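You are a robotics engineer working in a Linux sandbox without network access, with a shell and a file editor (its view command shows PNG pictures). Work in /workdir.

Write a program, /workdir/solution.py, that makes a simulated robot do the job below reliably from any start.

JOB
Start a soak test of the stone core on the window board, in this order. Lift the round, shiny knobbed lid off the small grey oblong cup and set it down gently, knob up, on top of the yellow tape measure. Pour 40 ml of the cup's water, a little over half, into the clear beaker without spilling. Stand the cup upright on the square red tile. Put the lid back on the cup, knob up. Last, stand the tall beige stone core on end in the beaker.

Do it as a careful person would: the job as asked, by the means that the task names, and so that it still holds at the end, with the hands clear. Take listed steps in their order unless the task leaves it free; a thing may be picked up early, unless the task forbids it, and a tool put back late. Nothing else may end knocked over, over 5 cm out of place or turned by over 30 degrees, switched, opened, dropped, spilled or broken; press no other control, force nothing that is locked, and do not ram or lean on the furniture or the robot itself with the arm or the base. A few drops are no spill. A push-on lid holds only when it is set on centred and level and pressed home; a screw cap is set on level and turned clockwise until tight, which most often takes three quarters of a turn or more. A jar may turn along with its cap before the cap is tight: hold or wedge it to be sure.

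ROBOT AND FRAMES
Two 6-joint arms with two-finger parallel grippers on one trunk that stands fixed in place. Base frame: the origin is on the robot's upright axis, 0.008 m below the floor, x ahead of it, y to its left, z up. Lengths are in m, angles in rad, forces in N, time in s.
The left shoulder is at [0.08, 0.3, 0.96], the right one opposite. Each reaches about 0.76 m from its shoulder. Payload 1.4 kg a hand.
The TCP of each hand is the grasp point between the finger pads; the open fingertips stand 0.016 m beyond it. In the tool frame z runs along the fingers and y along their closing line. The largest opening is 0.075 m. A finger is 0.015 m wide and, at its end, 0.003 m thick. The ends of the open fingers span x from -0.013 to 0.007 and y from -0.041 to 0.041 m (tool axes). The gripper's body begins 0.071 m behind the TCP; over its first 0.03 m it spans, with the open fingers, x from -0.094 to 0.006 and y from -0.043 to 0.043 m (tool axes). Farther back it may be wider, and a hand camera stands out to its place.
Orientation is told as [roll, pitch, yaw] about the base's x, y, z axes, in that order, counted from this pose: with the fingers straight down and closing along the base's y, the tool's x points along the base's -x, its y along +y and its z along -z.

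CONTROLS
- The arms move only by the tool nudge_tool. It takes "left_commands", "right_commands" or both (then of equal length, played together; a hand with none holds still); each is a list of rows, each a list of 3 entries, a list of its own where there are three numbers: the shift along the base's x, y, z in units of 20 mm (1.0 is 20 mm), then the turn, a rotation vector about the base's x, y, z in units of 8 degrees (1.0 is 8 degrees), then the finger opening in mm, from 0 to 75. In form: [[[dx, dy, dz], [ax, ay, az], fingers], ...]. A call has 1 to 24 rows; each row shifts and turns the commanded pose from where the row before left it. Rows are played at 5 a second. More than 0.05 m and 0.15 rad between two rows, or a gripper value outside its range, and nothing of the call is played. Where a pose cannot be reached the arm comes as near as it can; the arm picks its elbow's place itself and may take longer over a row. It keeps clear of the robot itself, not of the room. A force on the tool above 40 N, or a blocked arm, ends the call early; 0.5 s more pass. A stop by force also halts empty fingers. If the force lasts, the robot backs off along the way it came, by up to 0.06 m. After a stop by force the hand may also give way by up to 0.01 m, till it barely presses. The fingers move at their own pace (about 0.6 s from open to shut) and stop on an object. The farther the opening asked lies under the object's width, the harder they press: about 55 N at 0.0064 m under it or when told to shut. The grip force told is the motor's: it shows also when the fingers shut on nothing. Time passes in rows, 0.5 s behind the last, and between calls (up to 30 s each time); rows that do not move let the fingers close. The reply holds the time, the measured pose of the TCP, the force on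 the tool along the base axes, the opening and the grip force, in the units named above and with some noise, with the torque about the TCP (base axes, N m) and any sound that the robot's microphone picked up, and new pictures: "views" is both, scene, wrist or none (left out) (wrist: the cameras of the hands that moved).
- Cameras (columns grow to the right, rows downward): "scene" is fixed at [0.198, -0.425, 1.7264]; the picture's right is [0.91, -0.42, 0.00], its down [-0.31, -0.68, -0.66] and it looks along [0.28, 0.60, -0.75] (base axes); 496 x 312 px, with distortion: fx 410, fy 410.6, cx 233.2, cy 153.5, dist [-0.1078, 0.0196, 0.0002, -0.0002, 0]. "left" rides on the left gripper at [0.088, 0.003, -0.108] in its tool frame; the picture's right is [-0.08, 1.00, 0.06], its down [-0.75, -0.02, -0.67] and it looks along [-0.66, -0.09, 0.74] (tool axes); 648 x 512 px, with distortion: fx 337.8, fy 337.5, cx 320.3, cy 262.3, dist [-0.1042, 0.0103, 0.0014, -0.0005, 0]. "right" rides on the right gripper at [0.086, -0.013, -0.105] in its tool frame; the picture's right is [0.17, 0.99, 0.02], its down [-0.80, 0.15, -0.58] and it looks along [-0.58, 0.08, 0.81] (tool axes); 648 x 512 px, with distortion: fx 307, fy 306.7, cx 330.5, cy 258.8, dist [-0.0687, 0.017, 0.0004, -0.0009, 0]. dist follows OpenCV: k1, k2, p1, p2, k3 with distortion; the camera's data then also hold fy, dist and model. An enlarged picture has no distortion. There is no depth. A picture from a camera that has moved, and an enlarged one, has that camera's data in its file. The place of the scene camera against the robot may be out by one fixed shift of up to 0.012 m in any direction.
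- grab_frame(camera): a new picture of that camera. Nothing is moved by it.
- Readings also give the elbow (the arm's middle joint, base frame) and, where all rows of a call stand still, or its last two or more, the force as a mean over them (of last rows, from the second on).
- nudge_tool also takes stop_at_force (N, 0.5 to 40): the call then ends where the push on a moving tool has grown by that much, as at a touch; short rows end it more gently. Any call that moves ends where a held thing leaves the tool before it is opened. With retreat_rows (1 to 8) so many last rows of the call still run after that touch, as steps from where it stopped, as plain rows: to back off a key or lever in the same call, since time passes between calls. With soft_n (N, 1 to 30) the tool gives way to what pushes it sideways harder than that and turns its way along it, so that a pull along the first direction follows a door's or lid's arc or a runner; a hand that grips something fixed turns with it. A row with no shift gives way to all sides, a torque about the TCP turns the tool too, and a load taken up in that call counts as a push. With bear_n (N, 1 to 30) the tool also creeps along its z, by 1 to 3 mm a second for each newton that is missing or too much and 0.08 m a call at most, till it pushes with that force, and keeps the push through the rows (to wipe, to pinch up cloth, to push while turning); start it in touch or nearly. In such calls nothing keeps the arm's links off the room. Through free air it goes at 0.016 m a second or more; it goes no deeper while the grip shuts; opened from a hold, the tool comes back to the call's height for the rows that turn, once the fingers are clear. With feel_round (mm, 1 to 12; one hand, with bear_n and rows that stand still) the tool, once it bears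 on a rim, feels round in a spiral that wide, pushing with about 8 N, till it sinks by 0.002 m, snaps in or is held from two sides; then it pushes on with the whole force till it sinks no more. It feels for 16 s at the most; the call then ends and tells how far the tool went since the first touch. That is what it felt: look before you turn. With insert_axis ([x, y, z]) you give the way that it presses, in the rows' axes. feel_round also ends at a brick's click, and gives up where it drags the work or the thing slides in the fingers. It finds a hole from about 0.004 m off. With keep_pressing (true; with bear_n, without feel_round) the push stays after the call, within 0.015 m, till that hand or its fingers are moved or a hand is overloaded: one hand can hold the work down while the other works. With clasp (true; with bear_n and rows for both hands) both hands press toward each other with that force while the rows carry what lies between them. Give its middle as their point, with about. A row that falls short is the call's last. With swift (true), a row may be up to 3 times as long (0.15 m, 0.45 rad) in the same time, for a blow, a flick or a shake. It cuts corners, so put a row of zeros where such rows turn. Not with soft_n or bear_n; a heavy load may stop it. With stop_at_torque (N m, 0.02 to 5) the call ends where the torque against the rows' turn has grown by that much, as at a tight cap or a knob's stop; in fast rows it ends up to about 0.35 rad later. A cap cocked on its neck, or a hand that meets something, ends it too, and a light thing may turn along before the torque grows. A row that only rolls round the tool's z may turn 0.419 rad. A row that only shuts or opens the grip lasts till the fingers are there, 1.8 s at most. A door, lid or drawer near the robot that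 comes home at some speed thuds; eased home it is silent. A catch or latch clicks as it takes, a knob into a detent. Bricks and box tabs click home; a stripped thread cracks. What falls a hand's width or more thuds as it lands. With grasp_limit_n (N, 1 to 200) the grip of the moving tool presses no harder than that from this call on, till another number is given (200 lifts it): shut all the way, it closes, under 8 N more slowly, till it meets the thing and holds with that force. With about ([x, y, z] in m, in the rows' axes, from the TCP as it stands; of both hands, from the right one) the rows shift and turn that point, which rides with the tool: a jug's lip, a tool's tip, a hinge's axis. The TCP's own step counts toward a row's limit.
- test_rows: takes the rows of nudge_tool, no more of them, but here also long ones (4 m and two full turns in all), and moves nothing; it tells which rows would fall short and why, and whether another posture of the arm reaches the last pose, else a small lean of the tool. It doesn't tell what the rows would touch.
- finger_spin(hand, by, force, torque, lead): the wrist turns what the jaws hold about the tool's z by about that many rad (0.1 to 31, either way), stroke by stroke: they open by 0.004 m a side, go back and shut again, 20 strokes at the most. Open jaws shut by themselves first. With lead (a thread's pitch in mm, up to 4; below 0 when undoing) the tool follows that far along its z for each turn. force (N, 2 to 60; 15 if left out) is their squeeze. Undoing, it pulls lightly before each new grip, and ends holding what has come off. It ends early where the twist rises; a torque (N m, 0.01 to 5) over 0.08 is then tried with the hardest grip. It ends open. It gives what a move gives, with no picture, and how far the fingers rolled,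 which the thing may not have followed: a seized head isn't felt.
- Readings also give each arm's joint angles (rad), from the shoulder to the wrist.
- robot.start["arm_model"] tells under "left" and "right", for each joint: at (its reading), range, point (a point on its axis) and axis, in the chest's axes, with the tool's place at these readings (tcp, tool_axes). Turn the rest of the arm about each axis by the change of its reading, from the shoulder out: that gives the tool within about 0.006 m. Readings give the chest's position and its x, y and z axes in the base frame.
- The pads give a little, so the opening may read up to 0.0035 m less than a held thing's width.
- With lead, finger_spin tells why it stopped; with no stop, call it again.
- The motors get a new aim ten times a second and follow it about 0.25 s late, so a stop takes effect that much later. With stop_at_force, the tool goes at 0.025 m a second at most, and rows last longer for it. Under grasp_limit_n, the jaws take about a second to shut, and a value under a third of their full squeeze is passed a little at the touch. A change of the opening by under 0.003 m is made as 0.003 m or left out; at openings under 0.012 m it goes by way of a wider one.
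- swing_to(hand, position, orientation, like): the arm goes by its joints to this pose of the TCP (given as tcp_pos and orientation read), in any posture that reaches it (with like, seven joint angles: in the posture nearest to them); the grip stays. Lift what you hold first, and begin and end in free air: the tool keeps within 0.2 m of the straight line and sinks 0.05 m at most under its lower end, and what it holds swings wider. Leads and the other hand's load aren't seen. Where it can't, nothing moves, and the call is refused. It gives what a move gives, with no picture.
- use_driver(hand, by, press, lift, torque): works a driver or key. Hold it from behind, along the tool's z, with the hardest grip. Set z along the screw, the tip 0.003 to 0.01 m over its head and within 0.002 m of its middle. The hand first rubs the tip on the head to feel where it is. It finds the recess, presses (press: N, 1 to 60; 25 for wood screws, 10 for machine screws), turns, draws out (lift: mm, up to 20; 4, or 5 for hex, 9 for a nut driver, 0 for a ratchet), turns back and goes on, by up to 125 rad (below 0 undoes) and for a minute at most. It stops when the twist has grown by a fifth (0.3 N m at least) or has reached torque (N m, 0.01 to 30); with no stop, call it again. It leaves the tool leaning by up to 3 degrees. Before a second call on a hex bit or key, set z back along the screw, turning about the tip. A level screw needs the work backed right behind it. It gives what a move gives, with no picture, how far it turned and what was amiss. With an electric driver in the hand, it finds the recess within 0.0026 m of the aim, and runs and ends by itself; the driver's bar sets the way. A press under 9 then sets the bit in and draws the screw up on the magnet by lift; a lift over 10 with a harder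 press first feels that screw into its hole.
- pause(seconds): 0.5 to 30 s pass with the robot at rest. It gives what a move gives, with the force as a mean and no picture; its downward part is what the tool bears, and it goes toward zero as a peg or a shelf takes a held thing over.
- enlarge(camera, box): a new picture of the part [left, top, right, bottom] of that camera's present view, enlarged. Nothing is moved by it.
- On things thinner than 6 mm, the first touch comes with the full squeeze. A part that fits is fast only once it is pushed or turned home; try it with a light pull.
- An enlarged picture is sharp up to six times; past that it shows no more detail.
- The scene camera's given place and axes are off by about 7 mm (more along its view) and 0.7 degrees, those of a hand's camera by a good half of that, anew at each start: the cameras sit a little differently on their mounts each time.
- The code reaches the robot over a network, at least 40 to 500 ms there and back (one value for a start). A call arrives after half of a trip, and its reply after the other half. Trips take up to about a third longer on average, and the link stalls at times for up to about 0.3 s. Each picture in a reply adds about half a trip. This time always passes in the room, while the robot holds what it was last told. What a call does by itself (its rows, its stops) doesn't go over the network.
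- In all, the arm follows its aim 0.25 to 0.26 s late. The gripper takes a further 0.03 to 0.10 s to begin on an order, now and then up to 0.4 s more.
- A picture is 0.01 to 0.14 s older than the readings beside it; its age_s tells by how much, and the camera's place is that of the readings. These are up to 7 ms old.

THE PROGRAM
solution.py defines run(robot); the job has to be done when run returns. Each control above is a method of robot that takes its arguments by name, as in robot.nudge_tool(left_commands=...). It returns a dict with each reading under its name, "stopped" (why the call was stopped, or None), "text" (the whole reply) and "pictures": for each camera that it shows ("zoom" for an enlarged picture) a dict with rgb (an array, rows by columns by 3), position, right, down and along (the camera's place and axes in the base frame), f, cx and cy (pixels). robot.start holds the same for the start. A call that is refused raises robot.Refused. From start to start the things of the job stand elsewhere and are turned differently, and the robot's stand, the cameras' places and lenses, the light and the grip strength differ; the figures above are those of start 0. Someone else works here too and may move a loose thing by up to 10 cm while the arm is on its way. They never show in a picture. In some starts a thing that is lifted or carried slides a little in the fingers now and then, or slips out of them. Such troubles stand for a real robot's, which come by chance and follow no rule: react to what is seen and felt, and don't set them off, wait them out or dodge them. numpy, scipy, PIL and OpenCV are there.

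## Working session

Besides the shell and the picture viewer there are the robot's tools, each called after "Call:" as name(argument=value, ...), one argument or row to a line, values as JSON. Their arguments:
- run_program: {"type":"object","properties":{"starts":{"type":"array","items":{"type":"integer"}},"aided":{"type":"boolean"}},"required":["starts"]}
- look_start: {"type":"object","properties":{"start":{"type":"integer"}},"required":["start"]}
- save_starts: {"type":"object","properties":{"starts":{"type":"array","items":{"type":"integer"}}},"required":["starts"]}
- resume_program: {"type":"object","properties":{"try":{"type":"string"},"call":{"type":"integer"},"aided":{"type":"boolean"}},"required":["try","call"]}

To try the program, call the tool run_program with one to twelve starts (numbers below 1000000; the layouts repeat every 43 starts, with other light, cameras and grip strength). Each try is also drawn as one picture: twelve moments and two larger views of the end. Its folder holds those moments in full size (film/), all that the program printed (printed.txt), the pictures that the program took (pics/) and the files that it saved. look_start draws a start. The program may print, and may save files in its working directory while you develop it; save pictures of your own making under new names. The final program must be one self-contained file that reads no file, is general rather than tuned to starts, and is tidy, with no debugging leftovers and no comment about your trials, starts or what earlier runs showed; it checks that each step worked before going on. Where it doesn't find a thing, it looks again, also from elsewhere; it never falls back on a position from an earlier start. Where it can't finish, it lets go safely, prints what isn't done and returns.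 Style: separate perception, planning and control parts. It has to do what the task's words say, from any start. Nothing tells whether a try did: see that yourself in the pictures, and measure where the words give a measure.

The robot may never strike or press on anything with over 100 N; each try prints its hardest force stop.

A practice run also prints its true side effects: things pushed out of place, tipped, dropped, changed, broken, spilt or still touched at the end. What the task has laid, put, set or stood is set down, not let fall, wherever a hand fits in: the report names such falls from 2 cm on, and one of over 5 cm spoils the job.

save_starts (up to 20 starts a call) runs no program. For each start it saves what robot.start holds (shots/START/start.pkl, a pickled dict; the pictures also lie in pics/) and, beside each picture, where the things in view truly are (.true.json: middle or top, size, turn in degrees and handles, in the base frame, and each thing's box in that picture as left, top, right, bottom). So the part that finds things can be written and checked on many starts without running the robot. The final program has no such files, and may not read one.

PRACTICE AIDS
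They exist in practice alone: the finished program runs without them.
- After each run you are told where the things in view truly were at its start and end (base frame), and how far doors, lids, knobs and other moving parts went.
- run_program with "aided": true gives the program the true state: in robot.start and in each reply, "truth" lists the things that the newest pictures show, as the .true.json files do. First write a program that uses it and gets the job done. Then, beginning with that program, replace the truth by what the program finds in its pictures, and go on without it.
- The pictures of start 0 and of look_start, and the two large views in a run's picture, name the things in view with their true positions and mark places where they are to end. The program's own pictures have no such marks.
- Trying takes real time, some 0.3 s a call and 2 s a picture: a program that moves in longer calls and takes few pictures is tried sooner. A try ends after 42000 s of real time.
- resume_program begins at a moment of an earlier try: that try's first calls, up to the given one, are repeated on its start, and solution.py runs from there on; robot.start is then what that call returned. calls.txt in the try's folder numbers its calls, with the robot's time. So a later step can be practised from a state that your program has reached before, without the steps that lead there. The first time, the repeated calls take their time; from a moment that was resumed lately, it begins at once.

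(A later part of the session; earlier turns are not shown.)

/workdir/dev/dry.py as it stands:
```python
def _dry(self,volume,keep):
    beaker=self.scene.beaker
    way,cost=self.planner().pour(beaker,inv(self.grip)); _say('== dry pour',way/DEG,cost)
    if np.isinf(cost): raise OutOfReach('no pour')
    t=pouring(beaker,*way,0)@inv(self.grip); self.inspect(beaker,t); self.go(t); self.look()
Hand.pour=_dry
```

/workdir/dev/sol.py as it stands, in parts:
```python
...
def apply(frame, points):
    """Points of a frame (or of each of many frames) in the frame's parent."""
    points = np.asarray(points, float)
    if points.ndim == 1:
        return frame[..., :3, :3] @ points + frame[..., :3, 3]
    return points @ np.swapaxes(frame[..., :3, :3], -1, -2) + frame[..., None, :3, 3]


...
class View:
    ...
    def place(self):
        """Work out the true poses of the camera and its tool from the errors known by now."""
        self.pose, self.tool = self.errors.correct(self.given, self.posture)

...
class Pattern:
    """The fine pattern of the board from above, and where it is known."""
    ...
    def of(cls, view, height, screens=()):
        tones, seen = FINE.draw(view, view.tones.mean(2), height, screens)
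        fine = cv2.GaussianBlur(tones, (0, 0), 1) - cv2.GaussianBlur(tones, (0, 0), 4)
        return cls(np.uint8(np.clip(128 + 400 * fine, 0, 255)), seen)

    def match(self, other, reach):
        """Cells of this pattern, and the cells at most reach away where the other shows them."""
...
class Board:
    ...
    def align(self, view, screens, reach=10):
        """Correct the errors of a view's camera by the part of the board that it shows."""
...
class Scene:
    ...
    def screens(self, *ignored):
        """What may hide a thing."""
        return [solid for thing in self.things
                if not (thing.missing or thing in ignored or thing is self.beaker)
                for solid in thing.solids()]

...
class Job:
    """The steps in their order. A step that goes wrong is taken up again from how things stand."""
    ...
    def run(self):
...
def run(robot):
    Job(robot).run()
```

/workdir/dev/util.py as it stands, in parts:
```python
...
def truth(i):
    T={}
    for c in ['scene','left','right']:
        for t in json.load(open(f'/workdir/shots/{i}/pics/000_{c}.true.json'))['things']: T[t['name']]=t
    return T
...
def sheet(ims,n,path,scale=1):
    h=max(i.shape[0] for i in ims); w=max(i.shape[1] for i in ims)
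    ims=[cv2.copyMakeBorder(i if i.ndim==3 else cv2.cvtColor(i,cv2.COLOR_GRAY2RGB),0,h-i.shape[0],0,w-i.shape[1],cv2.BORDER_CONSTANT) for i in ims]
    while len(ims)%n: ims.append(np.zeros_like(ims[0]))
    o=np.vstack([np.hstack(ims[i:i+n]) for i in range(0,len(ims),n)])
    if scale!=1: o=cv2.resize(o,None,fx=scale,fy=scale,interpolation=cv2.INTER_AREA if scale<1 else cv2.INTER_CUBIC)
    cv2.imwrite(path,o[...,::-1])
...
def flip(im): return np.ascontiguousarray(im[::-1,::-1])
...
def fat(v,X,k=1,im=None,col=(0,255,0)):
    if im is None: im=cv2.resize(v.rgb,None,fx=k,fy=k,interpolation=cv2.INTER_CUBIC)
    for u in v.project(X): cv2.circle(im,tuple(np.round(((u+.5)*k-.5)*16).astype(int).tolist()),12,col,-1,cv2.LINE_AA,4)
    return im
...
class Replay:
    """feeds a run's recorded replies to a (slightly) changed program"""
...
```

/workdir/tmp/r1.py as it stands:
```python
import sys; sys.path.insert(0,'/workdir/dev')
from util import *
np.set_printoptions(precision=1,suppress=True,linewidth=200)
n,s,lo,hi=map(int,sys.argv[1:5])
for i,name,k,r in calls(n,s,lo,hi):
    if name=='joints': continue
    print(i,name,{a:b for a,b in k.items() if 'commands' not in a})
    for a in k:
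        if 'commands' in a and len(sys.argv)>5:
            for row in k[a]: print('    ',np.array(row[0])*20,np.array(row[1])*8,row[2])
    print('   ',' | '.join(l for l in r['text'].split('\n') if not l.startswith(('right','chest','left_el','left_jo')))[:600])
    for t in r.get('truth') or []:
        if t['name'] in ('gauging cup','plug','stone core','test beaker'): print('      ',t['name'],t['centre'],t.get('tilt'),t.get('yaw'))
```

Call:
run_program(
  starts=[2,27,9,8],
  aided=true,
)

```text
start 2: the program ran to its end; ended at 185 s after 134 calls; force stops 0; side effects: none; picture: runs/011_start2/film.png
truly, at the start (base frame, m): plug middle [0.417, 0.033, 0.945], turned -65.0 degrees; tape measure middle [0.39, 0.157, 0.883], turned -86.0 degrees; gauging cup middle [0.417, 0.033, 0.894], turned -65.0 degrees; test beaker middle [0.459, 0.262, 0.902], turned -169.0 degrees; lifted quarry tile middle [0.385, 0.408, 0.867], turned -83.0 degrees; stone core middle [0.532, 0.031, 0.929], turned -116.0 degrees; laser level middle [0.387, 0.675, 0.978], turned -100.0 degrees; yellow card middle [0.356, -0.096, 0.858], its own corners [[0.329, -0.071, 0.857], [0.333, -0.126, 0.857], [0.383, -0.122, 0.857], [0.379, -0.067, 0.857]], 100% lying open; scrap of red barrier tape middle [0.458, -0.141, 0.863], its own corners [[0.378, -0.142, 0.857], [0.394, -0.19, 0.861], [0.539, -0.142, 0.859], [0.524, -0.095, 0.857]], 81% lying open
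truly, at the end (base frame, m): plug middle [0.381, 0.406, 0.965], turned -21.0 degrees; tape measure middle [0.39, 0.157, 0.883], turned -86.0 degrees; gauging cup middle [0.385, 0.406, 0.914], turned 59.0 degrees; test beaker middle [0.459, 0.262, 0.902], turned -169.0 degrees; lifted quarry tile middle [0.385, 0.408, 0.867], turned -83.0 degrees; stone core middle [0.463, 0.263, 0.933], turned -112.0 degrees; tape measure hook middle [0.392, 0.117, 0.869], slid to -0.0 (shut 0.0, open 0.07); laser level middle [0.387, 0.675, 0.978], turned -100.0 degrees; yellow card middle [0.356, -0.096, 0.858], its own corners [[0.329, -0.071, 0.857], [0.333, -0.126, 0.857], [0.383, -0.122, 0.857], [0.379, -0.067, 0.857]], 100% lying open; scrap of red barrier tape middle [0.458, -0.141, 0.863], its own corners [[0.378, -0.142, 0.857], [0.394, -0.19, 0.861], [0.539, -0.142, 0.859], [0.524, -0.095, 0.857]], 81% lying open
truly, parts that move: front window right casement turns from 0 (shut) to 75 (open) degrees: 0 at the start, 0 to 0 on the way, 0 at the end; front window left casement turns from 0 (shut) to 75 (open) degrees: 0 at the start, 0 to 0 on the way, 0 at the end; tape measure hook slides from 0 (shut) to 70 (open) mm: -0 at the start, -0 to -0 on the way, -0 at the end; laser level head turns from 0 (shut) to 360 (open) degrees: 0 at the start, 0 to 0 on the way, 0 at the end; laser level power button slides from 0 (shut) to 3 (open) mm: -0 at the start, -0 to -0 on the way, -0 at the end
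Done: find the things
Done: set the lid on the tape measure
Trouble: the left arm stopped: stopped in row 5 (left hand): the held thing left the tool; the commanded pose is now the measured one
Poured 1.6 ml of 72.1 ml.
Done: pour 40 ml into the beaker and stand the cup on the tile
Done: put the lid back on the cup
Trouble: the left arm stopped: stopped in row 5 (left hand): the held thing left the tool; the commanded pose is now the measured one
Done: stand the core in the beaker

start 27: the program ran to its end; ended at 159 s after 110 calls; force stops 0; side effects: none; picture: runs/011_start27/film.png
truly, at the start (base frame, m): plug middle [0.472, 0.015, 0.958], turned 159.0 degrees; tape measure middle [0.359, 0.065, 0.898], turned -86.0 degrees; gauging cup middle [0.472, 0.015, 0.907], turned 159.0 degrees; test beaker middle [0.501, 0.128, 0.915], turned 175.0 degrees; lifted quarry tile middle [0.458, 0.397, 0.88], turned 10.0 degrees; stone core middle [0.5, -0.151, 0.942], turned 136.0 degrees; scrap of red barrier tape middle [0.43, -0.228, 0.876], its own corners [[0.35, -0.22, 0.87], [0.361, -0.27, 0.874], [0.51, -0.238, 0.872], [0.5, -0.189, 0.87]], 81% lying open; yellow card middle [0.334, -0.172, 0.871], its own corners [[0.31, -0.144, 0.87], [0.308, -0.199, 0.87], [0.358, -0.2, 0.87], [0.36, -0.146, 0.87]], 100% lying open; tape measure hook middle [0.362, 0.023, 0.883], slid to -0.0 (shut 0.0, open 0.074); laser level middle [0.45, 0.591, 0.991], turned -106.0 degrees; offcut of red cord middle [0.405, 0.701, 0.875]
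truly, at the end (base frame, m): plug middle [0.458, 0.396, 0.978], turned -167.0 degrees; tape measure middle [0.359, 0.065, 0.898], turned -86.0 degrees; gauging cup middle [0.458, 0.397, 0.927], turned -180.0 degrees; test beaker middle [0.501, 0.128, 0.915], turned 175.0 degrees; lifted quarry tile middle [0.458, 0.397, 0.88], turned 10.0 degrees; stone core middle [0.506, 0.132, 0.946], turned 156.0 degrees; scrap of red barrier tape middle [0.43, -0.228, 0.876], its own corners [[0.35, -0.22, 0.87], [0.361, -0.27, 0.874], [0.51, -0.238, 0.872], [0.5, -0.189, 0.87]], 81% lying open; yellow card middle [0.334, -0.172, 0.871], its own corners [[0.31, -0.144, 0.87], [0.308, -0.199, 0.87], [0.358, -0.2, 0.87], [0.36, -0.146, 0.87]], 100% lying open; tape measure hook middle [0.362, 0.023, 0.883], slid to -0.0 (shut 0.0, open 0.074); laser level middle [0.45, 0.591, 0.991], turned -106.0 degrees
truly, parts that move: tape measure hook slides from 0 (shut) to 74 (open) mm: -0 at the start, -0 to -0 on the way, -0 at the end; laser level head turns from 0 (shut) to 360 (open) degrees: 0 at the start, 0 to 0 on the way, 0 at the end; front window left casement turns from 0 (shut) to 75 (open) degrees: 0 at the start, 0 to 0 on the way, 0 at the end; laser level power button slides from 0 (shut) to 3 (open) mm: -0 at the start, -0 to -0 on the way, -0 at the end; front window right casement turns from 0 (shut) to 75 (open) degrees: 0 at the start, 0 to 0 on the way, 0 at the end
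Done: find the things
Done: set the lid on the tape measure
Poured -0.8 ml of 70.6 ml.
Done: pour 40 ml into the beaker and stand the cup on the tile
Done: put the lid back on the cup
Done: stand the core in the beaker

start 9: the program ran to its end; ended at 163 s after 120 calls; force stops 0; side effects: none; picture: runs/011_start9/film.png
truly, at the start (base frame, m): plug middle [0.453, -0.034, 0.957], turned -160.0 degrees; tape measure middle [0.361, 0.062, 0.896], turned 14.0 degrees; gauging cup middle [0.453, -0.034, 0.906], turned -160.0 degrees; test beaker middle [0.52, 0.102, 0.913], turned 14.0 degrees; lifted quarry tile middle [0.435, 0.378, 0.878], turned 52.0 degrees; stone core middle [0.529, -0.165, 0.941], turned -3.0 degrees; scrap of red barrier tape middle [0.432, -0.23, 0.874], its own corners [[0.352, -0.219, 0.868], [0.362, -0.27, 0.872], [0.512, -0.242, 0.871], [0.504, -0.193, 0.868]], 81% lying open; yellow card middle [0.338, -0.171, 0.869], its own corners [[0.315, -0.142, 0.868], [0.311, -0.197, 0.868], [0.361, -0.2, 0.868], [0.365, -0.145, 0.869]], 100% lying open; laser level head middle [0.483, 0.587, 1.023], turned to 0.0 degrees (shut 0.0, open 360.0); laser level middle [0.478, 0.588, 0.989], turned -108.0 degrees; laser level power button middle [0.414, 0.609, 0.91], slid to -0.0 (shut 0.0, open 0.003); offcut of red cord middle [0.461, 0.685, 0.873]
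truly, at the end (base frame, m): plug middle [0.439, 0.378, 0.977], turned -109.0 degrees; tape measure middle [0.362, 0.061, 0.896], turned 14.0 degrees; gauging cup middle [0.44, 0.378, 0.926], turned -170.0 degrees; test beaker middle [0.52, 0.102, 0.913], turned 14.0 degrees; lifted quarry tile middle [0.435, 0.378, 0.878], turned 52.0 degrees; stone core middle [0.524, 0.099, 0.945], turned 8.0 degrees; scrap of red barrier tape middle [0.432, -0.23, 0.874], its own corners [[0.352, -0.218, 0.869], [0.362, -0.269, 0.872], [0.512, -0.242, 0.871], [0.504, -0.193, 0.868]], 83% lying open; yellow card middle [0.338, -0.171, 0.869], its own corners [[0.315, -0.142, 0.868], [0.311, -0.197, 0.868], [0.361, -0.2, 0.868], [0.365, -0.145, 0.869]], 100% lying open; laser level middle [0.478, 0.588, 0.989], turned -108.0 degrees; laser level power button middle [0.414, 0.609, 0.91], slid to -0.0 (shut 0.0, open 0.003)
truly, parts that move: laser level head turns from 0 (shut) to 360 (open) degrees: 0 at the start, 0 to 0 on the way, 0 at the end; laser level power button slides from 0 (shut) to 3 (open) mm: -0 at the start, -0 to -0 on the way, -0 at the end; front window left casement turns from 0 (shut) to 75 (open) degrees: 0 at the start, 0 to 0 on the way, 0 at the end; tape measure hook slides from 0 (shut) to 74 (open) mm: -0 at the start, -0 to -0 on the way, -0 at the end; front window right casement turns from 0 (shut) to 75 (open) degrees: 0 at the start, 0 to 0 on the way, 0 at the end
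Done: find the things
Done: set the lid on the tape measure
Poured 0.8 ml of 72.9 ml.
Done: pour 40 ml into the beaker and stand the cup on the tile
Done: put the lid back on the cup
Done: stand the core in the beaker

start 8: the program ran to its end; ended at 255 s after 180 calls; force stops 0; side effects: something was spilt; picture: runs/011_start8/film.png
truly, at the start (base frame, m): plug middle [0.522, 0.103, 0.956], turned -130.0 degrees; tape measure middle [0.392, 0.124, 0.895], turned -35.0 degrees; gauging cup middle [0.522, 0.103, 0.905], turned -130.0 degrees; test beaker middle [0.518, 0.232, 0.913], turned 5.0 degrees; lifted quarry tile middle [0.482, 0.367, 0.878], turned -170.0 degrees; stone core middle [0.561, -0.041, 0.94], turned -62.0 degrees; tape measure hook middle [0.426, 0.1, 0.881], slid to -0.0 (shut 0.0, open 0.073); yellow card middle [0.4, -0.075, 0.869], its own corners [[0.375, -0.048, 0.868], [0.376, -0.103, 0.868], [0.426, -0.102, 0.868], [0.425, -0.047, 0.868]], 100% lying open; laser level middle [0.464, 0.695, 0.989], turned -102.0 degrees
truly, at the end (base frame, m): plug middle [0.481, 0.369, 0.976], turned -108.0 degrees; tape measure middle [0.392, 0.124, 0.895], turned -34.0 degrees; gauging cup middle [0.482, 0.368, 0.925], turned -171.0 degrees; test beaker middle [0.518, 0.232, 0.913], turned 5.0 degrees; lifted quarry tile middle [0.482, 0.367, 0.878], turned -170.0 degrees; stone core middle [0.521, 0.232, 0.944], turned -32.0 degrees; laser level head middle [0.469, 0.694, 1.023], turned to 0.0 degrees (shut 0.0, open 360.0); yellow card middle [0.401, -0.075, 0.868], its own corners [[0.375, -0.048, 0.868], [0.376, -0.103, 0.868], [0.426, -0.102, 0.868], [0.425, -0.047, 0.868]], 100% lying open; laser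 level middle [0.464, 0.695, 0.989], turned -102.0 degrees
truly, parts that move: tape measure hook slides from 0 (shut) to 73 (open) mm: -0 at the start, -0 to -0 on the way, -0 at the end; laser level head turns from 0 (shut) to 360 (open) degrees: 0 at the start, 0 to 0 on the way, 0 at the end; front window right casement turns from 0 (shut) to 75 (open) degrees: 0 at the start, 0 to 0 on the way, 0 at the end
Done: find the things
Done: set the lid on the tape measure
Trouble: the cup isn't where it was
Trouble: the left arm stopped: stopped in row 7 (left hand): the held thing left the tool; the commanded pose is now the measured one
Poured 1.6 ml of 72.1 ml.
Done: pour 40 ml into the beaker and stand the cup on the tile
Done: put the lid back on the cup
Done: stand the core in the beaker
```

```bash
cd /workdir && for s in 2 8; do echo ---- $s; grep -v "vs truth" runs/011_start$s/trace.txt | grep -B7 -A7 "STOPPED\|TRUE MOVE" | cut -c1-190; done
```

```text
---- 2
[43 62s]    look +cup 100/94 [-0.2  0.3 -0.4] +core 71/95 [ 0.5  0.  -0.3]
[44 64s]    mv l 1 at [420  32 920] err [0.3 1.1 0.8] [0.  0.1 0.2] open 58.9
[45 65s]    mv l 1 at [420  32 920] err [1.  0.1 0.5] [-0.1 -0.2  0.1] open 58.9
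[46 66s]    mv l 5 at [420  32 945] err [ 1.1 -0.6 -2.3] [ 0.2 -0.   0. ] open 58.9
[47 66s]    look H:cup 94/81 [-0.1  0.6 -0.8][-0.3  0.3 -0.2] +core 78/94 [-0.3  0.2 -0.1]
[47 66s] == dry pour [ 45.   80.  -40.1] 2.2062161152450264
[47 66s] >> left inspect beaker cpu 14
[48 69s] !! STOPPED stopped in row 5 (left hand): the held thing left the tool; the commanded pose is now the measured one ['time_s: 69.4', 'stopped in row 5 (left hand): the held thing left
[48 69s] !! TROUBLE in inspect the left arm stopped: stopped in row 5 (left hand): the held thing left the tool; the commanded pose is now the measured one
[48 69s] >> left back_off cpu 15
[49 70s]    mv l 1 at [ 387   56 1032] err [-0.  -0.5  0.5] [-0.1 -0.1 -0.1] open 74.9
[50 73s]    mv l 8 at [ 362   83 1092] err [-0.6 -1.1 -2.1] [0.4 0.4 0. ] open 74.9
[51 74s]    mv l 5 at [ 344   87 1085] err [-1.4 -0.4 -1.6] [ 0.2  0.3 -0.2] open 74.9
[52 74s]    look +lid 55/87 [-0.5  0.7  0.1] +core 75/91 [ 0.8 -0.5 -0.4] .beak 26/65 [-0.7 -0.  -0. ]
[52 74s] == move left cup to tile pitch 40 cost 3.0
--
[99 138s]    look +core 80/97 [ 0.1 -0.  -1. ]
[100 140s]    mv l 8 at [536  28 984] err [-2.3  1.3  1.4] [0.2 0.1 0. ] open 74.9
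[101 140s]      align False [0. 0. 0.] [0. 0. 0.]
[101 140s]    look +core 75/97 [ 0.2 -0.1 -0.5]
[102 141s]    mv l 1 at [536  28 983] err [-0.2  0.4  0.5] [ 0.1  0.1 -0. ] open 74.9
[103 142s]    mv l 1 at [536  28 983] err [-0.7 -0.1  1. ] [ 0.  -0.1 -0.1] open 55.4
[104 144s]    mv l 4 at [536  28 983] err [0.7 0.5 1. ] [-0.1  0.   0.2] open 55.4
[105 146s] !! STOPPED stopped in row 5 (left hand): the held thing left the tool; the commanded pose is now the measured one ['time_s: 145.7', 'stopped in row 5 (left hand): the held thing l
[105 146s] !! TROUBLE in take the left arm stopped: stopped in row 5 (left hand): the held thing left the tool; the commanded pose is now the measured one
[105 146s] >> left back_off cpu 23
[106 147s]    mv l 1 at [ 550   19 1065] err [ -7.9 -21.3   5.6] [-1.8 -0.2 -4. ] open 74.9
[107 149s]    mv l 8 at [ 486   32 1090] err [ 0.7 -0.5 -3. ] [ 0.1  0.1 -0.2] open 74.9
[108 152s]    mv l 7 at [ 451   76 1063] err [1.2 0.4 1.8] [-0.2 -0.2  0. ] open 74.9
[109 152s]    look
[109 152s] == move left core to beaker pitch 60 cost 0.6
---- 8
[89 134s]    mv l 1 at [485   7 922] err [-0.5  0.5 -1.9] [ 0.3  0.4 -0.1] open 74.9
[90 136s]    mv l 1 at [485   7 922] err [-0.8  0.  -1.7] [ 0.3  0.2 -0.1] open 58.1
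[91 136s]    mv l 1 at [485   7 922] err [0.4 0.5 0. ] [ 0.1  0.2 -0.3] open 58.1
[92 139s]    mv l 5 at [485   7 947] err [ 2.4 -0.4 -0. ] [-0.1 -0.2 -0.2] open 59.2
[93 139s]    look H:cup 100/26 [-5.2 -1.2 -8.6][-0.2  5.3 -1.9] +beak 30/68 [-0.2  0.2  0.1]
[93 139s] == dry pour [ 45.   60.  -40.1] 2.0476897993072534
[93 139s] >> left inspect beaker cpu 32
[94 141s] !! STOPPED stopped in row 7 (left hand): the held thing left the tool; the commanded pose is now the measured one ['time_s: 140.9', 'stopped in row 7 (left hand): the held thing le
[94 141s] !! TROUBLE in inspect the left arm stopped: stopped in row 7 (left hand): the held thing left the tool; the commanded pose is now the measured one
[94 141s] >> left back_off cpu 32
[95 142s]    mv l 1 at [ 410   58 1032] err [-0.2 -0.7  0.8] [-0.1 -0.1 -0.1] open 74.9
[96 144s]    mv l 8 at [ 358   77 1075] err [-0.5 -0.1 -1.7] [ 0.1  0.1 -0.4] open 74.9
[97 146s]    mv l 5 at [ 352   93 1058] err [ 0.   0.6 -1.2] [-0.1  0.1  0.4] open 74.9
[98 146s]    look +lid 66/81 [-1.6 -2.1  0. ] +core 77/85 [-2.7 -0.   0.2] +beak 51/88 [0.5 0.  0.3]
[98 146s] == move left cup to tile pitch 40 cost 4.5
```

```bash
cd /workdir && f(){ python3 tmp/r1.py $@ | grep -v "plug\|beaker" | sed 's/left_//g; s/| left joints.*\]//; s/orientation[^|]*| //; s/moment[^|]*| //' | cut -c1-200; }; f 11 2 46 48 v | grep -v core; f 11 2 104 106 | grep -v cup; f 11 8 91 95 v| grep -v core; grep -v "vs truth" runs/011_start8/trace.txt | sed -n '/right/,$p' | head -75 | cut -c1-170
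```

```text
46 nudge_tool {}
     [ 1.9 -1.1 12.3] [-0.5 -0.7  0. ] 0.0
     [0.1 0.3 9.5] [-0.2 -0.3  0. ] 0.0
     [-0.   0.5  8.4] [-0. -0.  0.] 0.0
     [-0.   0.3  5. ] [-0. -0.  0.] 0.0
     [-0.   0.1  1.7] [-0. -0.  0.] 0.0
    time_s: 66.3 | tcp_pos: [0.4203, 0.0342, 0.9443] | wrist_force: [0.0, 0.5, -3.9] | opening: 0.0589 | grasp_force: 40.2 
       gauging cup [0.419, 0.032, 0.916] 0 -65.0
47 grab_frame {'camera': 'left'}
    taken
       gauging cup [0.419, 0.032, 0.916] 0 -65.0
48 nudge_tool {}
     [-6.9  3.8  2.6] [0.4 0.7 1.5] 0.0
     [-6.7  5.4 13.7] [0.  0.1 3.2] 0.0
     [-6.4  5.6 27.2] [-0.6 -0.8  4.8] 0.0
     [-10.    8.   21.1] [-0.1  0.1  4.8] 0.0
     [-10.    8.   21.1] [-0.1  0.1  4.8] 0.0
     [-0.7 27.7 -2.9] [0.6 0.9 5.3] 0.0
     [ 2.  23.1  0.5] [-0.3 -0.6  4.7] 0.0
     [-2.4 24.6 -0.6] [0.1 0.  4.8] 0.0
     [-4.2 24.4 -0.5] [0.1 0.  4.9] 0.0
     [-6.  20.5 -0.8] [0.2 0.3 4.2] 0.0
     [-5.2 12.4 -0.8] [0.2 0.4 2.6] 0.0
     [-1.2 -0.2 -0.1] [-0.3  0.2 -1.1] 0.0
    time_s: 69.4 | tcp_pos: [0.3872, 0.0619, 1.0336] | wrist_force: [4.8, -3.2, 3.5] | opening: 0.0 | grasp_force: 44.6  | stopped in row 5 (left hand): the held thing left the tool; the commanded pos
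       gauging cup [0.435, 0.026, 0.894] 0 -33.0
104 nudge_tool {}
    time_s: 143.5 | tcp_pos: [0.5381, 0.0329, 0.9877] | wrist_force: [-7.5, 4.5, -8.8] | opening: 0.0554 | grasp_force: 58.0 
       stone core [0.533, 0.031, 0.931] 0 -116.0
105 nudge_tool {}
    time_s: 145.7 | tcp_pos: [0.5517, 0.0249, 1.069] | wrist_force: [1.4, -2.3, -0.5] | opening: 0.0 | grasp_force: 40.6  | stopped in row 5 (left hand): the held thing left the tool; the commanded po
       stone core [0.53, 0.032, 0.929] 0 -114.0
106 nudge_tool {}
    time_s: 146.9 | tcp_pos: [0.5432, 0.0041, 1.0707] | wrist_force: [-1.6, -2.3, 0.0] | mean force: [-2.79, -1.51, -0.25] | opening: 0.0749 | grasp_force: 0.1 
       stone core [0.53, 0.032, 0.929] 0 -114.0
91 nudge_tool {}
     [ 8.4 -3.7 21.3] [-2.1 -2.8  0.1] 0.0
    time_s: 136.5 | tcp_pos: [0.4818, 0.009, 0.9205] | wrist_force: [3.6, -2.8, -3.3] | opening: 0.0581 | grasp_force: 43.8 
       gauging cup [0.463, 0.005, 0.907] 0 180.0
92 nudge_tool {}
     [-0.1  0.1  3.2] [0. 0. 0.] 0.0
     [-0.2  0.2  6.5] [0. 0. 0.] 0.0
     [-0.3  0.3  8.1] [0. 0. 0.] 0.0
     [-0.1  0.2  4.9] [0. 0. 0.] 0.0
     [-0.   0.1  1.6] [0. 0. 0.] 0.0
    time_s: 138.7 | tcp_pos: [0.4839, 0.0084, 0.9455] | wrist_force: [-0.2, -0.2, -3.3] | opening: 0.0592 | grasp_force: 41.9 
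       gauging cup [0.489, 0.004, 0.906] 1 179.0
93 grab_frame {'camera': 'left'}
    taken
       gauging cup [0.489, 0.004, 0.906] 1 179.0
94 nudge_tool {}
     [-6.7  4.9 -0.6] [ 0.3  0.3 -1.2] 0.0
     [-10.6   7.1   9.4] [ 0.  -0.1 -2.5] 0.0
     [-15.7  10.6  14.7] [ 0.  -0.1 -3.8] 0.0
     [-17.8  12.4  12.8] [ 0.5  0.5 -3.8] 0.0
     [-15.7  10.6  14.9] [-0.  -0.1 -3.8] 0.0
     [-15.7  10.6  14.9] [-0.  -0.1 -3.8] 0.0
     [-15.8  10.6  15. ] [-0.  -0.1 -3.8] 0.0
     [-3.6 19.1  4.9] [-0.  -0.1 -1. ] 0.0
     [ 1.9 23.8 -0.4] [ 0.  -0.   0.5] 0.0
     [ 0.2 23.8 -0.3] [ 0.  -0.   0.5] 0.0
     [-1.5 23.7 -0.3] [ 0.  -0.   0.5] 0.0
     [-3.3 23.5 -0.3] [ 0.  -0.   0.5] 0.0
     [-5.1 23.2 -0.2] [ 0.  -0.   0.5] 0.0
     [-1.6  9.9 -4.3] [-0.1 -0.5 -2.9] 0.0
     [  2.1  -0.5 -13.5] [ 0.   0.4 -5.6] 0.0
     [-0.4 -0.1 -8.2] [-0.1 -0.1 -4.7] 0.0
     [-0.3 -0.1 -4.9] [-0.1 -0.  -2.8] 0.0
     [-0.3 -0.  -1.7] [-0.   0.  -0.9] 0.0
    time_s: 140.9 | tcp_pos: [0.4071, 0.06, 1.0301] | wrist_force: [-0.3, -0.8, 0.1] | opening: 0.029 | grasp_force: 0.1  | stopped in row 7 (left hand): the held thing left the tool; the commanded po
       gauging cup [0.412, 0.038, 0.905] 0 172.0
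95 nudge_tool {}
     [ 0. -0.  0.] [-0. -0.  0.] 75.0
    time_s: 142.1 | tcp_pos: [0.4066, 0.0595, 1.0303] | wrist_force: [1.1, -0.6, -0.1] | mean force: [-0.6, -0.08, -0.48] | opening: 0.0749 | grasp_force: 0.0 
       gauging cup [0.412, 0.038, 0.905] 0 172.0
[34 57s] == move right cup to spot pitch 50 cost 5.8
[35 61s]    mv l 7 at [ 290  300 1060] err [ 0.4  1.7 -0.8] [-0.1 -0.2 -0. ] open 40.9
[36 64s]    mv r 12 at [ 240 -139 1100] err [ 0.6 -0.2 -1.2] [-0.2  0.1  0. ] open 74.9
[38 66s]    mv r 7 at [ 340  -20 1100] err [ 0.3 -0.6  2.8] [ 0.1 -0.  -0.1] open 74.9
[40 68s]    mv r 6 at [ 329    0 1150] err [ 0.2  0.5 -4.5] [-0.7  0.8  0.1] open 74.9
[42 70s]    mv r 7 at [ 359  -80 1089] err [ 1.2  0.5 -2.7] [-0.2  0.2 -0. ] open 74.9
[43 70s]      align True [ 2.1 10.9 11.3] [ 3.7 -2.6  0.6]
[43 70s]      align True [-0.8  1.9 -0.9] [-0.2 -0.2 -0.2]
[43 70s]      align False [0. 0. 0.] [0. 0. 0.]
[43 70s]      align False [0. 0. 0.] [0. 0. 0.]
[43 70s]      align False [0. 0. 0.] [0. 0. 0.]
[43 70s] >> right take cup cpu 13
[44 73s]    mv r 9 at [507  73 966] err [-2.3  1.   3.1] [ 0.2 -0.2 -0.3] open 74.9
[45 73s]      align False [0. 0. 0.] [0. 0. 0.]
[45 73s]    look ?lid 76/24 [-0.8  8.9  0.1] +cup 100/79 [ 4.9 12.9  2.2] ?tape 74/43 [ 0.6 -3.5 -0.4] .core 31/17 [-3.   4.  -0.1] +beak 77/58 [-1.3  6.7  3.3] ?tile 100
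[45 73s] !! TROUBLE in take the cup isn't where it was
[45 73s] >> right back_off cpu 15
[46 76s]    mv r 1 at [507  73 966] err [-2.3  0.6  3.5] [ 0.2 -0.1 -0.3] open 74.9
[47 78s]    mv r 8 at [ 473   31 1011] err [ 0.9 -0.3 -4.1] [-0.2  0.1 -0.2] open 74.9
[48 79s]    mv r 3 at [ 444   27 1019] err [ 1.9  0.1 -3.6] [0. 0. 0.] open 74.9
[49 79s]      align True [ 1.2 -3.  -2.4] [-0.1 -0.2 -0.1]
[49 79s]    look +cup 100/93 [ -5.2 -11.7   0.3] +core 60/98 [-3.1 -0.9  1.1] +beak 100/71 [ 1.6 -6.3  0.9]
[50 82s]    mv r 4 at [426   3 989] err [ 0.  -0.3 -2.6] [-0.2  0.1  0.2] open 74.9
[51 82s]      align True [ 1.4  0.1 -1. ] [ 0.  -0.   0.1]
[51 82s]    look +lid 100/82 [1.4 0.8 0.4] +cup 100/90 [ 1.   1.5 -0.2] +core 100/93 [1.4 1.3 0.2] +beak 85/62 [0.2 0.5 0.5] +tile 65/80 [ 0.3 -0.6  0.3]
[52 82s]    look +lid 100/85 [ 0.  -0.1  0.2] +cup 100/90 [-0.   0.1 -0.3] +core 100/96 [0.1 0.1 0.1] +beak 85/63 [0.1 0.1 0.4] +tile 65/86 [-0.6 -0.7  0.3]
[53 82s]    look +lid 100/84 [-0.1 -0.2  0.3] +cup 100/91 [-0.2 -0.3 -0.2] +core 100/92 [-0.4 -0.1  0.1] +beak 85/63 [0.1 0.1 0.3] +tile 65/85 [-0.2 -0.7  0.3]
[54 82s]    look +lid 100/82 [0.  0.  0.3] +cup 100/91 [ 0.1  0.2 -0.3] +core 100/93 [0.  0.  0.1] +beak 85/63 [-0.3 -0.2  0.3] +tile 65/83 [0.1 0.4 0.3]
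[55 89s]    mv r 5 at [377 -73 989] err [ 1.1  1.3 -0.3] [ 0.1  0.1 -0.1] open 74.9
[56 89s]    look +lid 100/77 [ 1.4  1.5 -0. ] +cup 100/93 [ 0.6  0.2 -0.5] +core 82/98 [ 1.6  0.7 -0.4] +beak 79/58 [-0.4  0.7  0. ] +tile 91/81 [-0.   1.7 -0.2]
[57 89s]    look +lid 100/76 [-0.1 -0.1  0. ] +cup 100/94 [ 0.1  0.  -0.5] +core 82/98 [-0.  -0.  -0.2] +beak 79/57 [ 0.8  0.9 -0.1] +tile 91/81 [ 0.3 -0.3 -0.2]
[58 89s]    look +lid 100/77 [0.1 0.2 0.1] +cup 100/93 [ 1.1  1.  -0.6] +core 82/98 [-0.1 -0.1 -0.1] +beak 79/57 [ 0.6  0.7 -0.1] +tile 91/80 [-0.1 -0.1 -0. ]
[59 89s]    look +lid 100/77 [ 0.1  0.3 -0. ] +cup 100/93 [ 0.4  0.3 -0.7] +core 82/98 [-0.2 -0.1 -0.1] +beak 79/56 [-0.3 -0.6  0.1] +tile 91/80 [-0.1 -0.3  0. ]
[60 89s]    look +lid 100/77 [ 0.  0. -0.] +cup 100/92 [-0.6 -0.7 -0.7] +core 82/98 [ 0.1  0.  -0.1] +beak 79/56 [ 0.7  1.  -0. ] +tile 91/81 [ 0.2  0.5 -0.1]
[61 89s]    look +lid 100/77 [0. 0. 0.] +cup 100/93 [ 0.8  0.9 -0.6] +core 82/98 [ 0.  -0.  -0.1] +beak 64/66 [-0.2 -0.5  0. ] +tile 65/90 [-0.2 -1.6  0.1]
[61 89s] == move right cup to spot pitch 50 cost 6.2
[61 89s] >> right take cup cpu 29
[62 100s]    mv r 8 at [499  64 974] err [-0.4  0.1  2. ] [ 0.4 -0.1 -0.2] open 74.9
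[63 100s]    look +lid 85/74 [-2.7 -1.8 -0. ] +cup 100/94 [-4.4 -4.8  0.2] +tape 36/57 [ 0.1  2.4 -0.5] +core 32/92 [-2.  -0.9  0.2] +beak 78/66 [-1.8 -4.9  1.1] +tile 79
[64 102s]    mv r 8 at [528 101 931] err [-1.3  0.3  2.4] [ 0.  -0.1  0. ] open 74.9
[65 102s]    look +lid 34/69 [-1.8  4.1  0.7] +cup 100/96 [-0.7 -0.   0.2] .tape 27/41 [-0.8  1.2  0. ] +beak 61/75 [0.2 1.8 0.5] +tile 66/86 [ 0.8 -0.1  0.1]
[66 103s]    mv r 1 at [527 101 930] err [-0.   1.   1.3] [ 0.1 -0.4 -0. ] open 74.9
[67 104s]    mv r 1 at [527 101 930] err [-0.   1.5  1.4] [ 0.1 -0.5  0.1] open 58.8
[68 105s]    mv r 1 at [527 101 930] err [0.2 1.4 0.9] [ 0.2 -0.5  0.3] open 58.8
[69 106s]    mv r 5 at [527 101 955] err [ 0.7  0.4 -5.6] [-0.1  0.1  0.2] open 58.8
[70 106s]    look H:cup 100/94 [-1.7  0.5 -0.3][-0.8 -1.2 -0.6] +lid 30/93 [ 0.4 -3.1  0.2] .tape 27/43 [-0.9  0.1 -0.1] +beak 59/82 [0.2 0.3 0.4] +tile 84/92 [-1.2 -0.2 
[70 106s] >> right put cpu 30
[71 110s]    mv r 12 at [468   7 956] err [-1.3  0.2 -6.5] [-0.4  0.5  0.5] open 58.8
[72 111s]    mv r 4 at [468   7 939] err [-0.5  1.4  0.2] [ 0.3 -0.1  0.6] open 58.8
[73 111s]    look H:cup 100/91 [-1.3  0.1 -0.4][-0.2 -1.   0. ] .lid 27/41 [14.   9.6  0.8] .tape 28/56 [1.6 2.8 0.2] +core 43/96 [1.7 0.8 0.5] .beak 30/81 [-5.1 -4.6  0.
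[74 113s]    mv r 5 at [468   7 928] err [0.5 1.5 3.2] [ 0.3 -0.1  0. ] open 58.8
[74 113s] >> right let_go cpu 30
[75 114s]    mv r 1 at [468   7 928] err [1.3 1.  3.3] [ 0.1 -0.3 -0.1] open 58.8
[76 115s]    mv r 1 at [468   7 928] err [1.5 1.3 3.6] [ 0.2 -0.4 -0.1] open 74.9
[77 117s]    mv r 8 at [414   6 973] err [ 0.2  0.5 -7.3] [-0.6  0.6  0.1] open 74.9
[77 117s] >> right inspect cup cpu 30
[78 119s]    mv r 3 at [ 413    1 1005] err [ 2.  -1.  -4.5] [-0.5  0.1 -0.2] open 74.9
[79 119s]    look +lid 90/68 [ 2.8 -3.1  0.4] +cup 100/97 [-0.4  0.4  0.7] +tape 32/64 [-0.5 -1.1  0. ] +core 66/95 [ 1.4 -0.8  0.2] +beak 79/77 [ 0.1 -0.   1.5] .tile 35
[79 119s] == move left cup to tile pitch 50 cost 2.5
[80 124s]    mv r 19 at [ 199 -459 1000] err [ 0.9 -0.8 -0.8] [-0.2  0.  -0.1] open 74.9
[80 124s] >> left measure_water cpu 31
[81 128s]    mv l 11 at [ 396   15 1034] err [0.6 0.1 2.2] [-0.1  0.1 -0.1] open 40.9
[82 128s]    look +lid 71/73 [-1.4 -2.1 -0.2] +cup 100/92 [ 0.3  0.1 -0.2] +core 56/89 [-0.1  0.4  0.3] +beak 91/77 [-0.9 -1.   0.7]
[83 128s] == water 72.1
[83 128s] >> left take cup cpu 32
[84 130s]    mv l 5 at [432   7 967] err [ 1.6 -0.3  1.7] [-0.2 -0.   0. ] open 74.9
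[85 130s]    look +lid 36/67 [1.9 1.8 0.2] +cup 93/91 [0.2 0.3 0.4] +core 66/92 [-0.   0.1  0.2] +beak 43/59 [1.4 1.  0.5]
[86 132s]    mv l 8 at [485   9 923] err [0.2 0.1 1.5] [ 0.  -0.   0.3] open 74.9
[87 132s]      align False [0. 0. 0.] [0. 0. 0.]
[87 132s]    look +cup 82/92 [-0.8 -1.2  0.2] +beak 32/73 [-0.8 -0.9  0.3]
[88 134s]    mv l 1 at [485   7 922] err [ 0.3 -1.  -3. ] [-0.2 -0.1 -0.1] open 74.9
[89 134s]    mv l 1 at [485   7 922] err [-0.5  0.5 -1.9] [ 0.3  0.4 -0.1] open 74.9
[90 136s]    mv l 1 at [485   7 922] err [-0.8  0.  -1.7] [ 0.3  0.2 -0.1] open 58.1
[91 136s]    mv l 1 at [485   7 922] err [0.4 0.5 0. ] [ 0.1  0.2 -0.3] open 58.1
[92 139s]    mv l 5 at [485   7 947] err [ 2.4 -0.4 -0. ] [-0.1 -0.2 -0.2] open 59.2
```

```bash
cd /workdir && cat > tmp/r5.py <<'E'
import sys; sys.path.insert(0,'/workdir/dev')
from util import *; import sol; from sol import *
def _say(*a): pass
exec(open('dev/dry.py').read())
R=Replay(11,8,43); V=[]; tr=Job.tour
def tour(h):
    v=tr(h); V[:]=v
    if h.side=='right': raise StopIteration
    return v
Job.tour=staticmethod(tour); J=Job(R)
try: J.run()
except StopIteration: pass
pickle.dump((J.scene,V),open('tmp/right8.pkl','wb')); B=J.scene.board
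print(V[0].errors.values[11:]*1000)
ims=[np.where(B.pattern.known,B.pattern.image,0).astype(np.uint8)[250:1050,100:480]]
for v in V:
    p=Pattern.of(v,B.height,J.scene.screens()); ims.append(np.where(p.known,p.image,0).astype(np.uint8)[250:1050,100:480]); c=B.pattern.match(p,55); print(c and (len(c[0]),(c[1]-c[0]).mean(0)))
top=np.hstack([cv2.resize(flip(v.rgb),(475,375)) for v in V]); cv2.imwrite('tmp/a.png',np.vstack([top[...,::-1],cv2.cvtColor(np.hstack(ims),cv2.COLOR_GRAY2BGR)]))
E
OMP_NUM_THREADS=1 python3 tmp/r5.py
```

```text
Done: find the things
Done: set the lid on the tape measure
[-0.76710316 -1.03205904  0.8191115  -6.28439846  1.6325156   1.91794964]
(148, array([-35.85826424, -45.53413364]))
(155, array([-18.65108695, -37.54841925]))
None
(171, array([-30.87139949, -29.01053356]))
```

View /workdir/tmp/a.png

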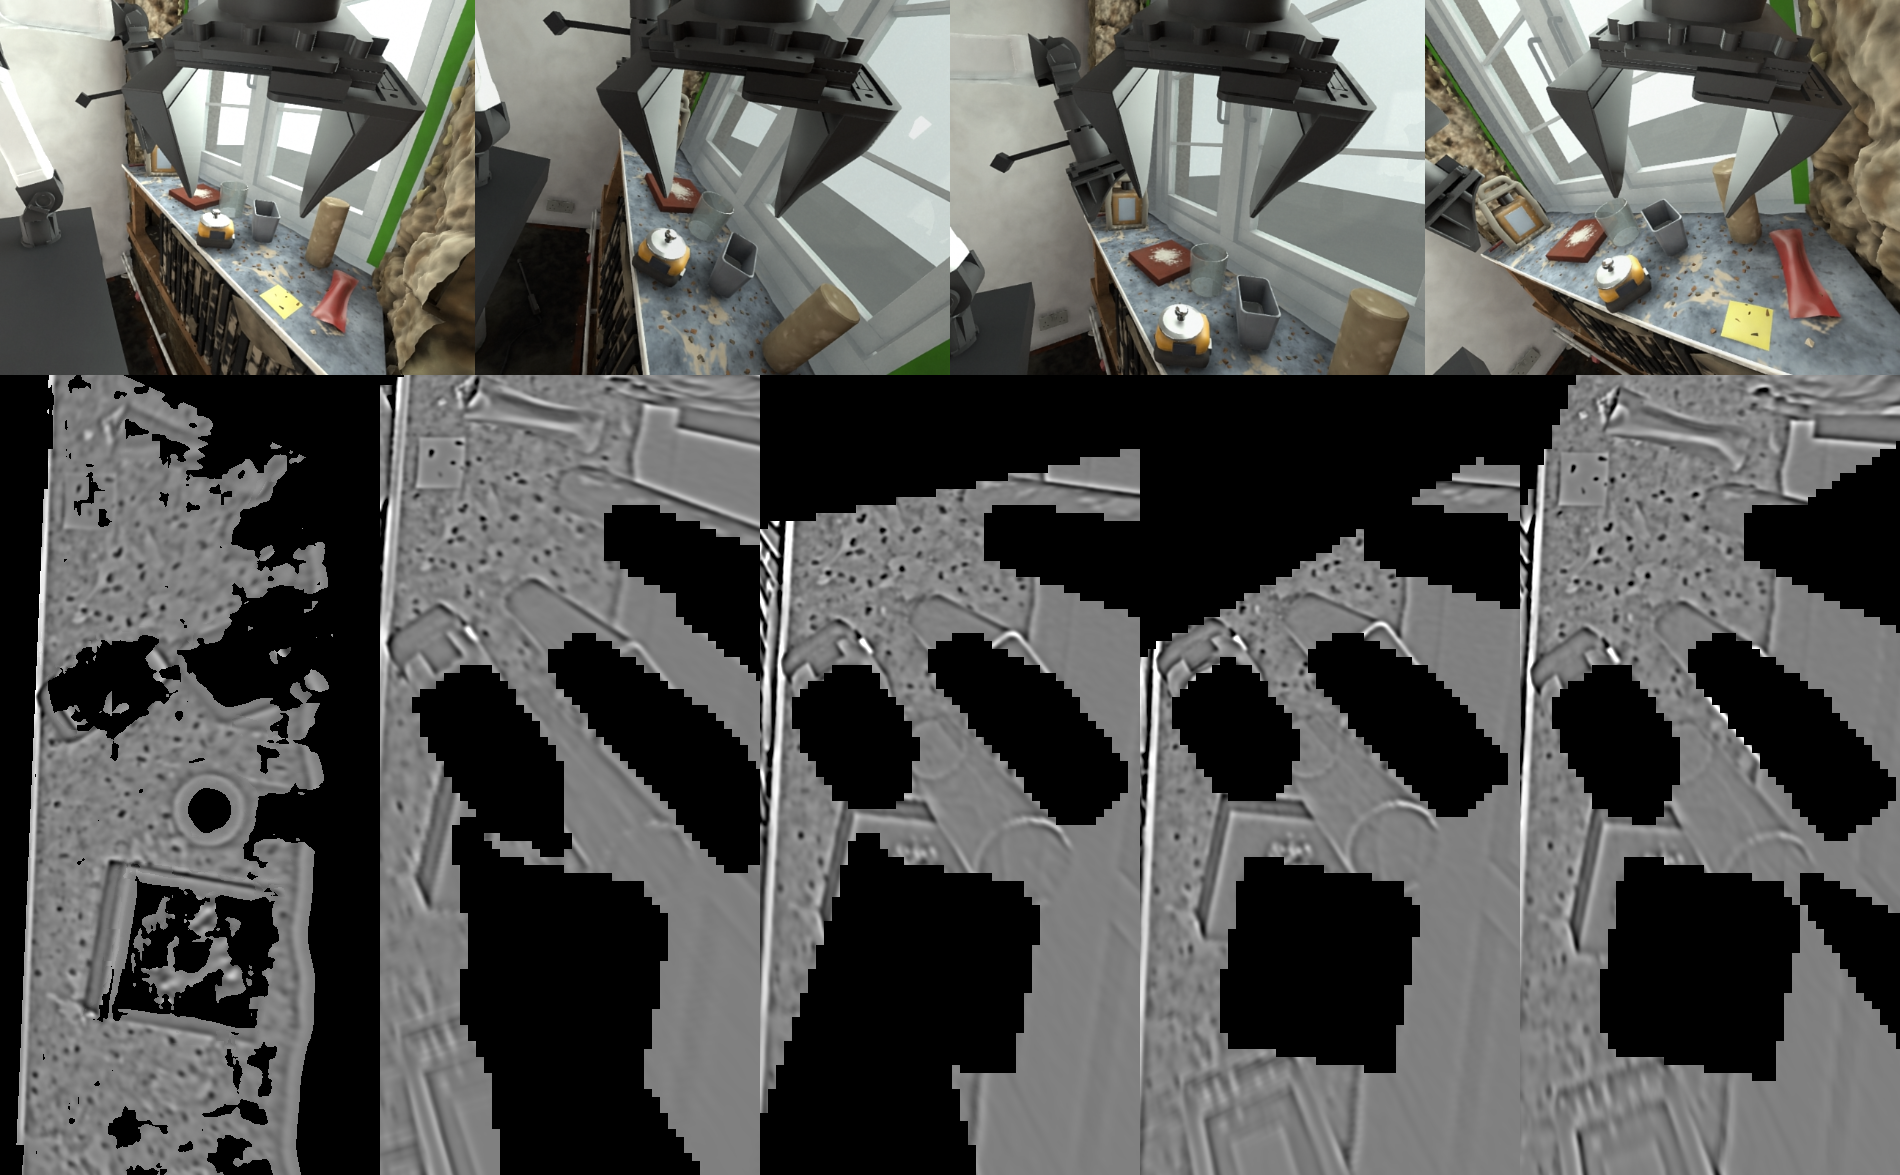

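```bash
cd /workdir && cat > tmp/r6.py <<'E'
import sys; sys.path.insert(0,'/workdir/dev')
from util import *; import sol; from sol import *
S,V=pickle.load(open('tmp/right8.pkl','rb')); B=S.board
for reach in (70,12):
    for v in V: v.place(); t=v.tool; print(B.align(v,S.screens(),reach),(1000*(v.tool-t)[:3,3]).round(1),end=' ')
ims=[]
for v in (V[0],V[3]):
    v.place(); im=cv2.resize(v.rgb,None,fx=1.5,fy=1.5,interpolation=cv2.INTER_CUBIC)
    for x,c in((.26,(255,0,0)),(.295,(0,0,255))):
        P=np.array([[x,y,0] for y in np.arange(.1,.9,.03)]+[[x,.16,z] for z in np.arange(0,.5,.03)]); fat(v,apply(B.frame,P),1.5,im,c)
    ims.append(flip(im))
sheet(ims,2,'tmp/a.png')
E
OMP_NUM_THREADS=1 python3 tmp/r6.py; python3 - <<'E'
import sys; sys.path.insert(0,'/workdir/dev')
from util import *
N=set()
for s in range(33): N|=set(truth(s))
print(N)
E
```

```text
True [ 2.4 11.7 11.4] True [ 0.7  1.8 -2. ] True [-0.  -0.2 -0.2] True [ 0.2 -1.2 -1.3] True [-0.6  0.3 -0.2] True [0.3 0.1 0.2] True [-0.4  0.2  0.1] True [ 0.1 -0.3 -0.2] {'plug', 'scrap of red barrier tape', 'gauging cup', 'tape measure hook', 'stone core', 'test beaker', 'tape measure', 'lifted quarry tile', 'laser level power button', 'laser level', 'offcut of red cord', 'yellow card', 'laser level head'}
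```

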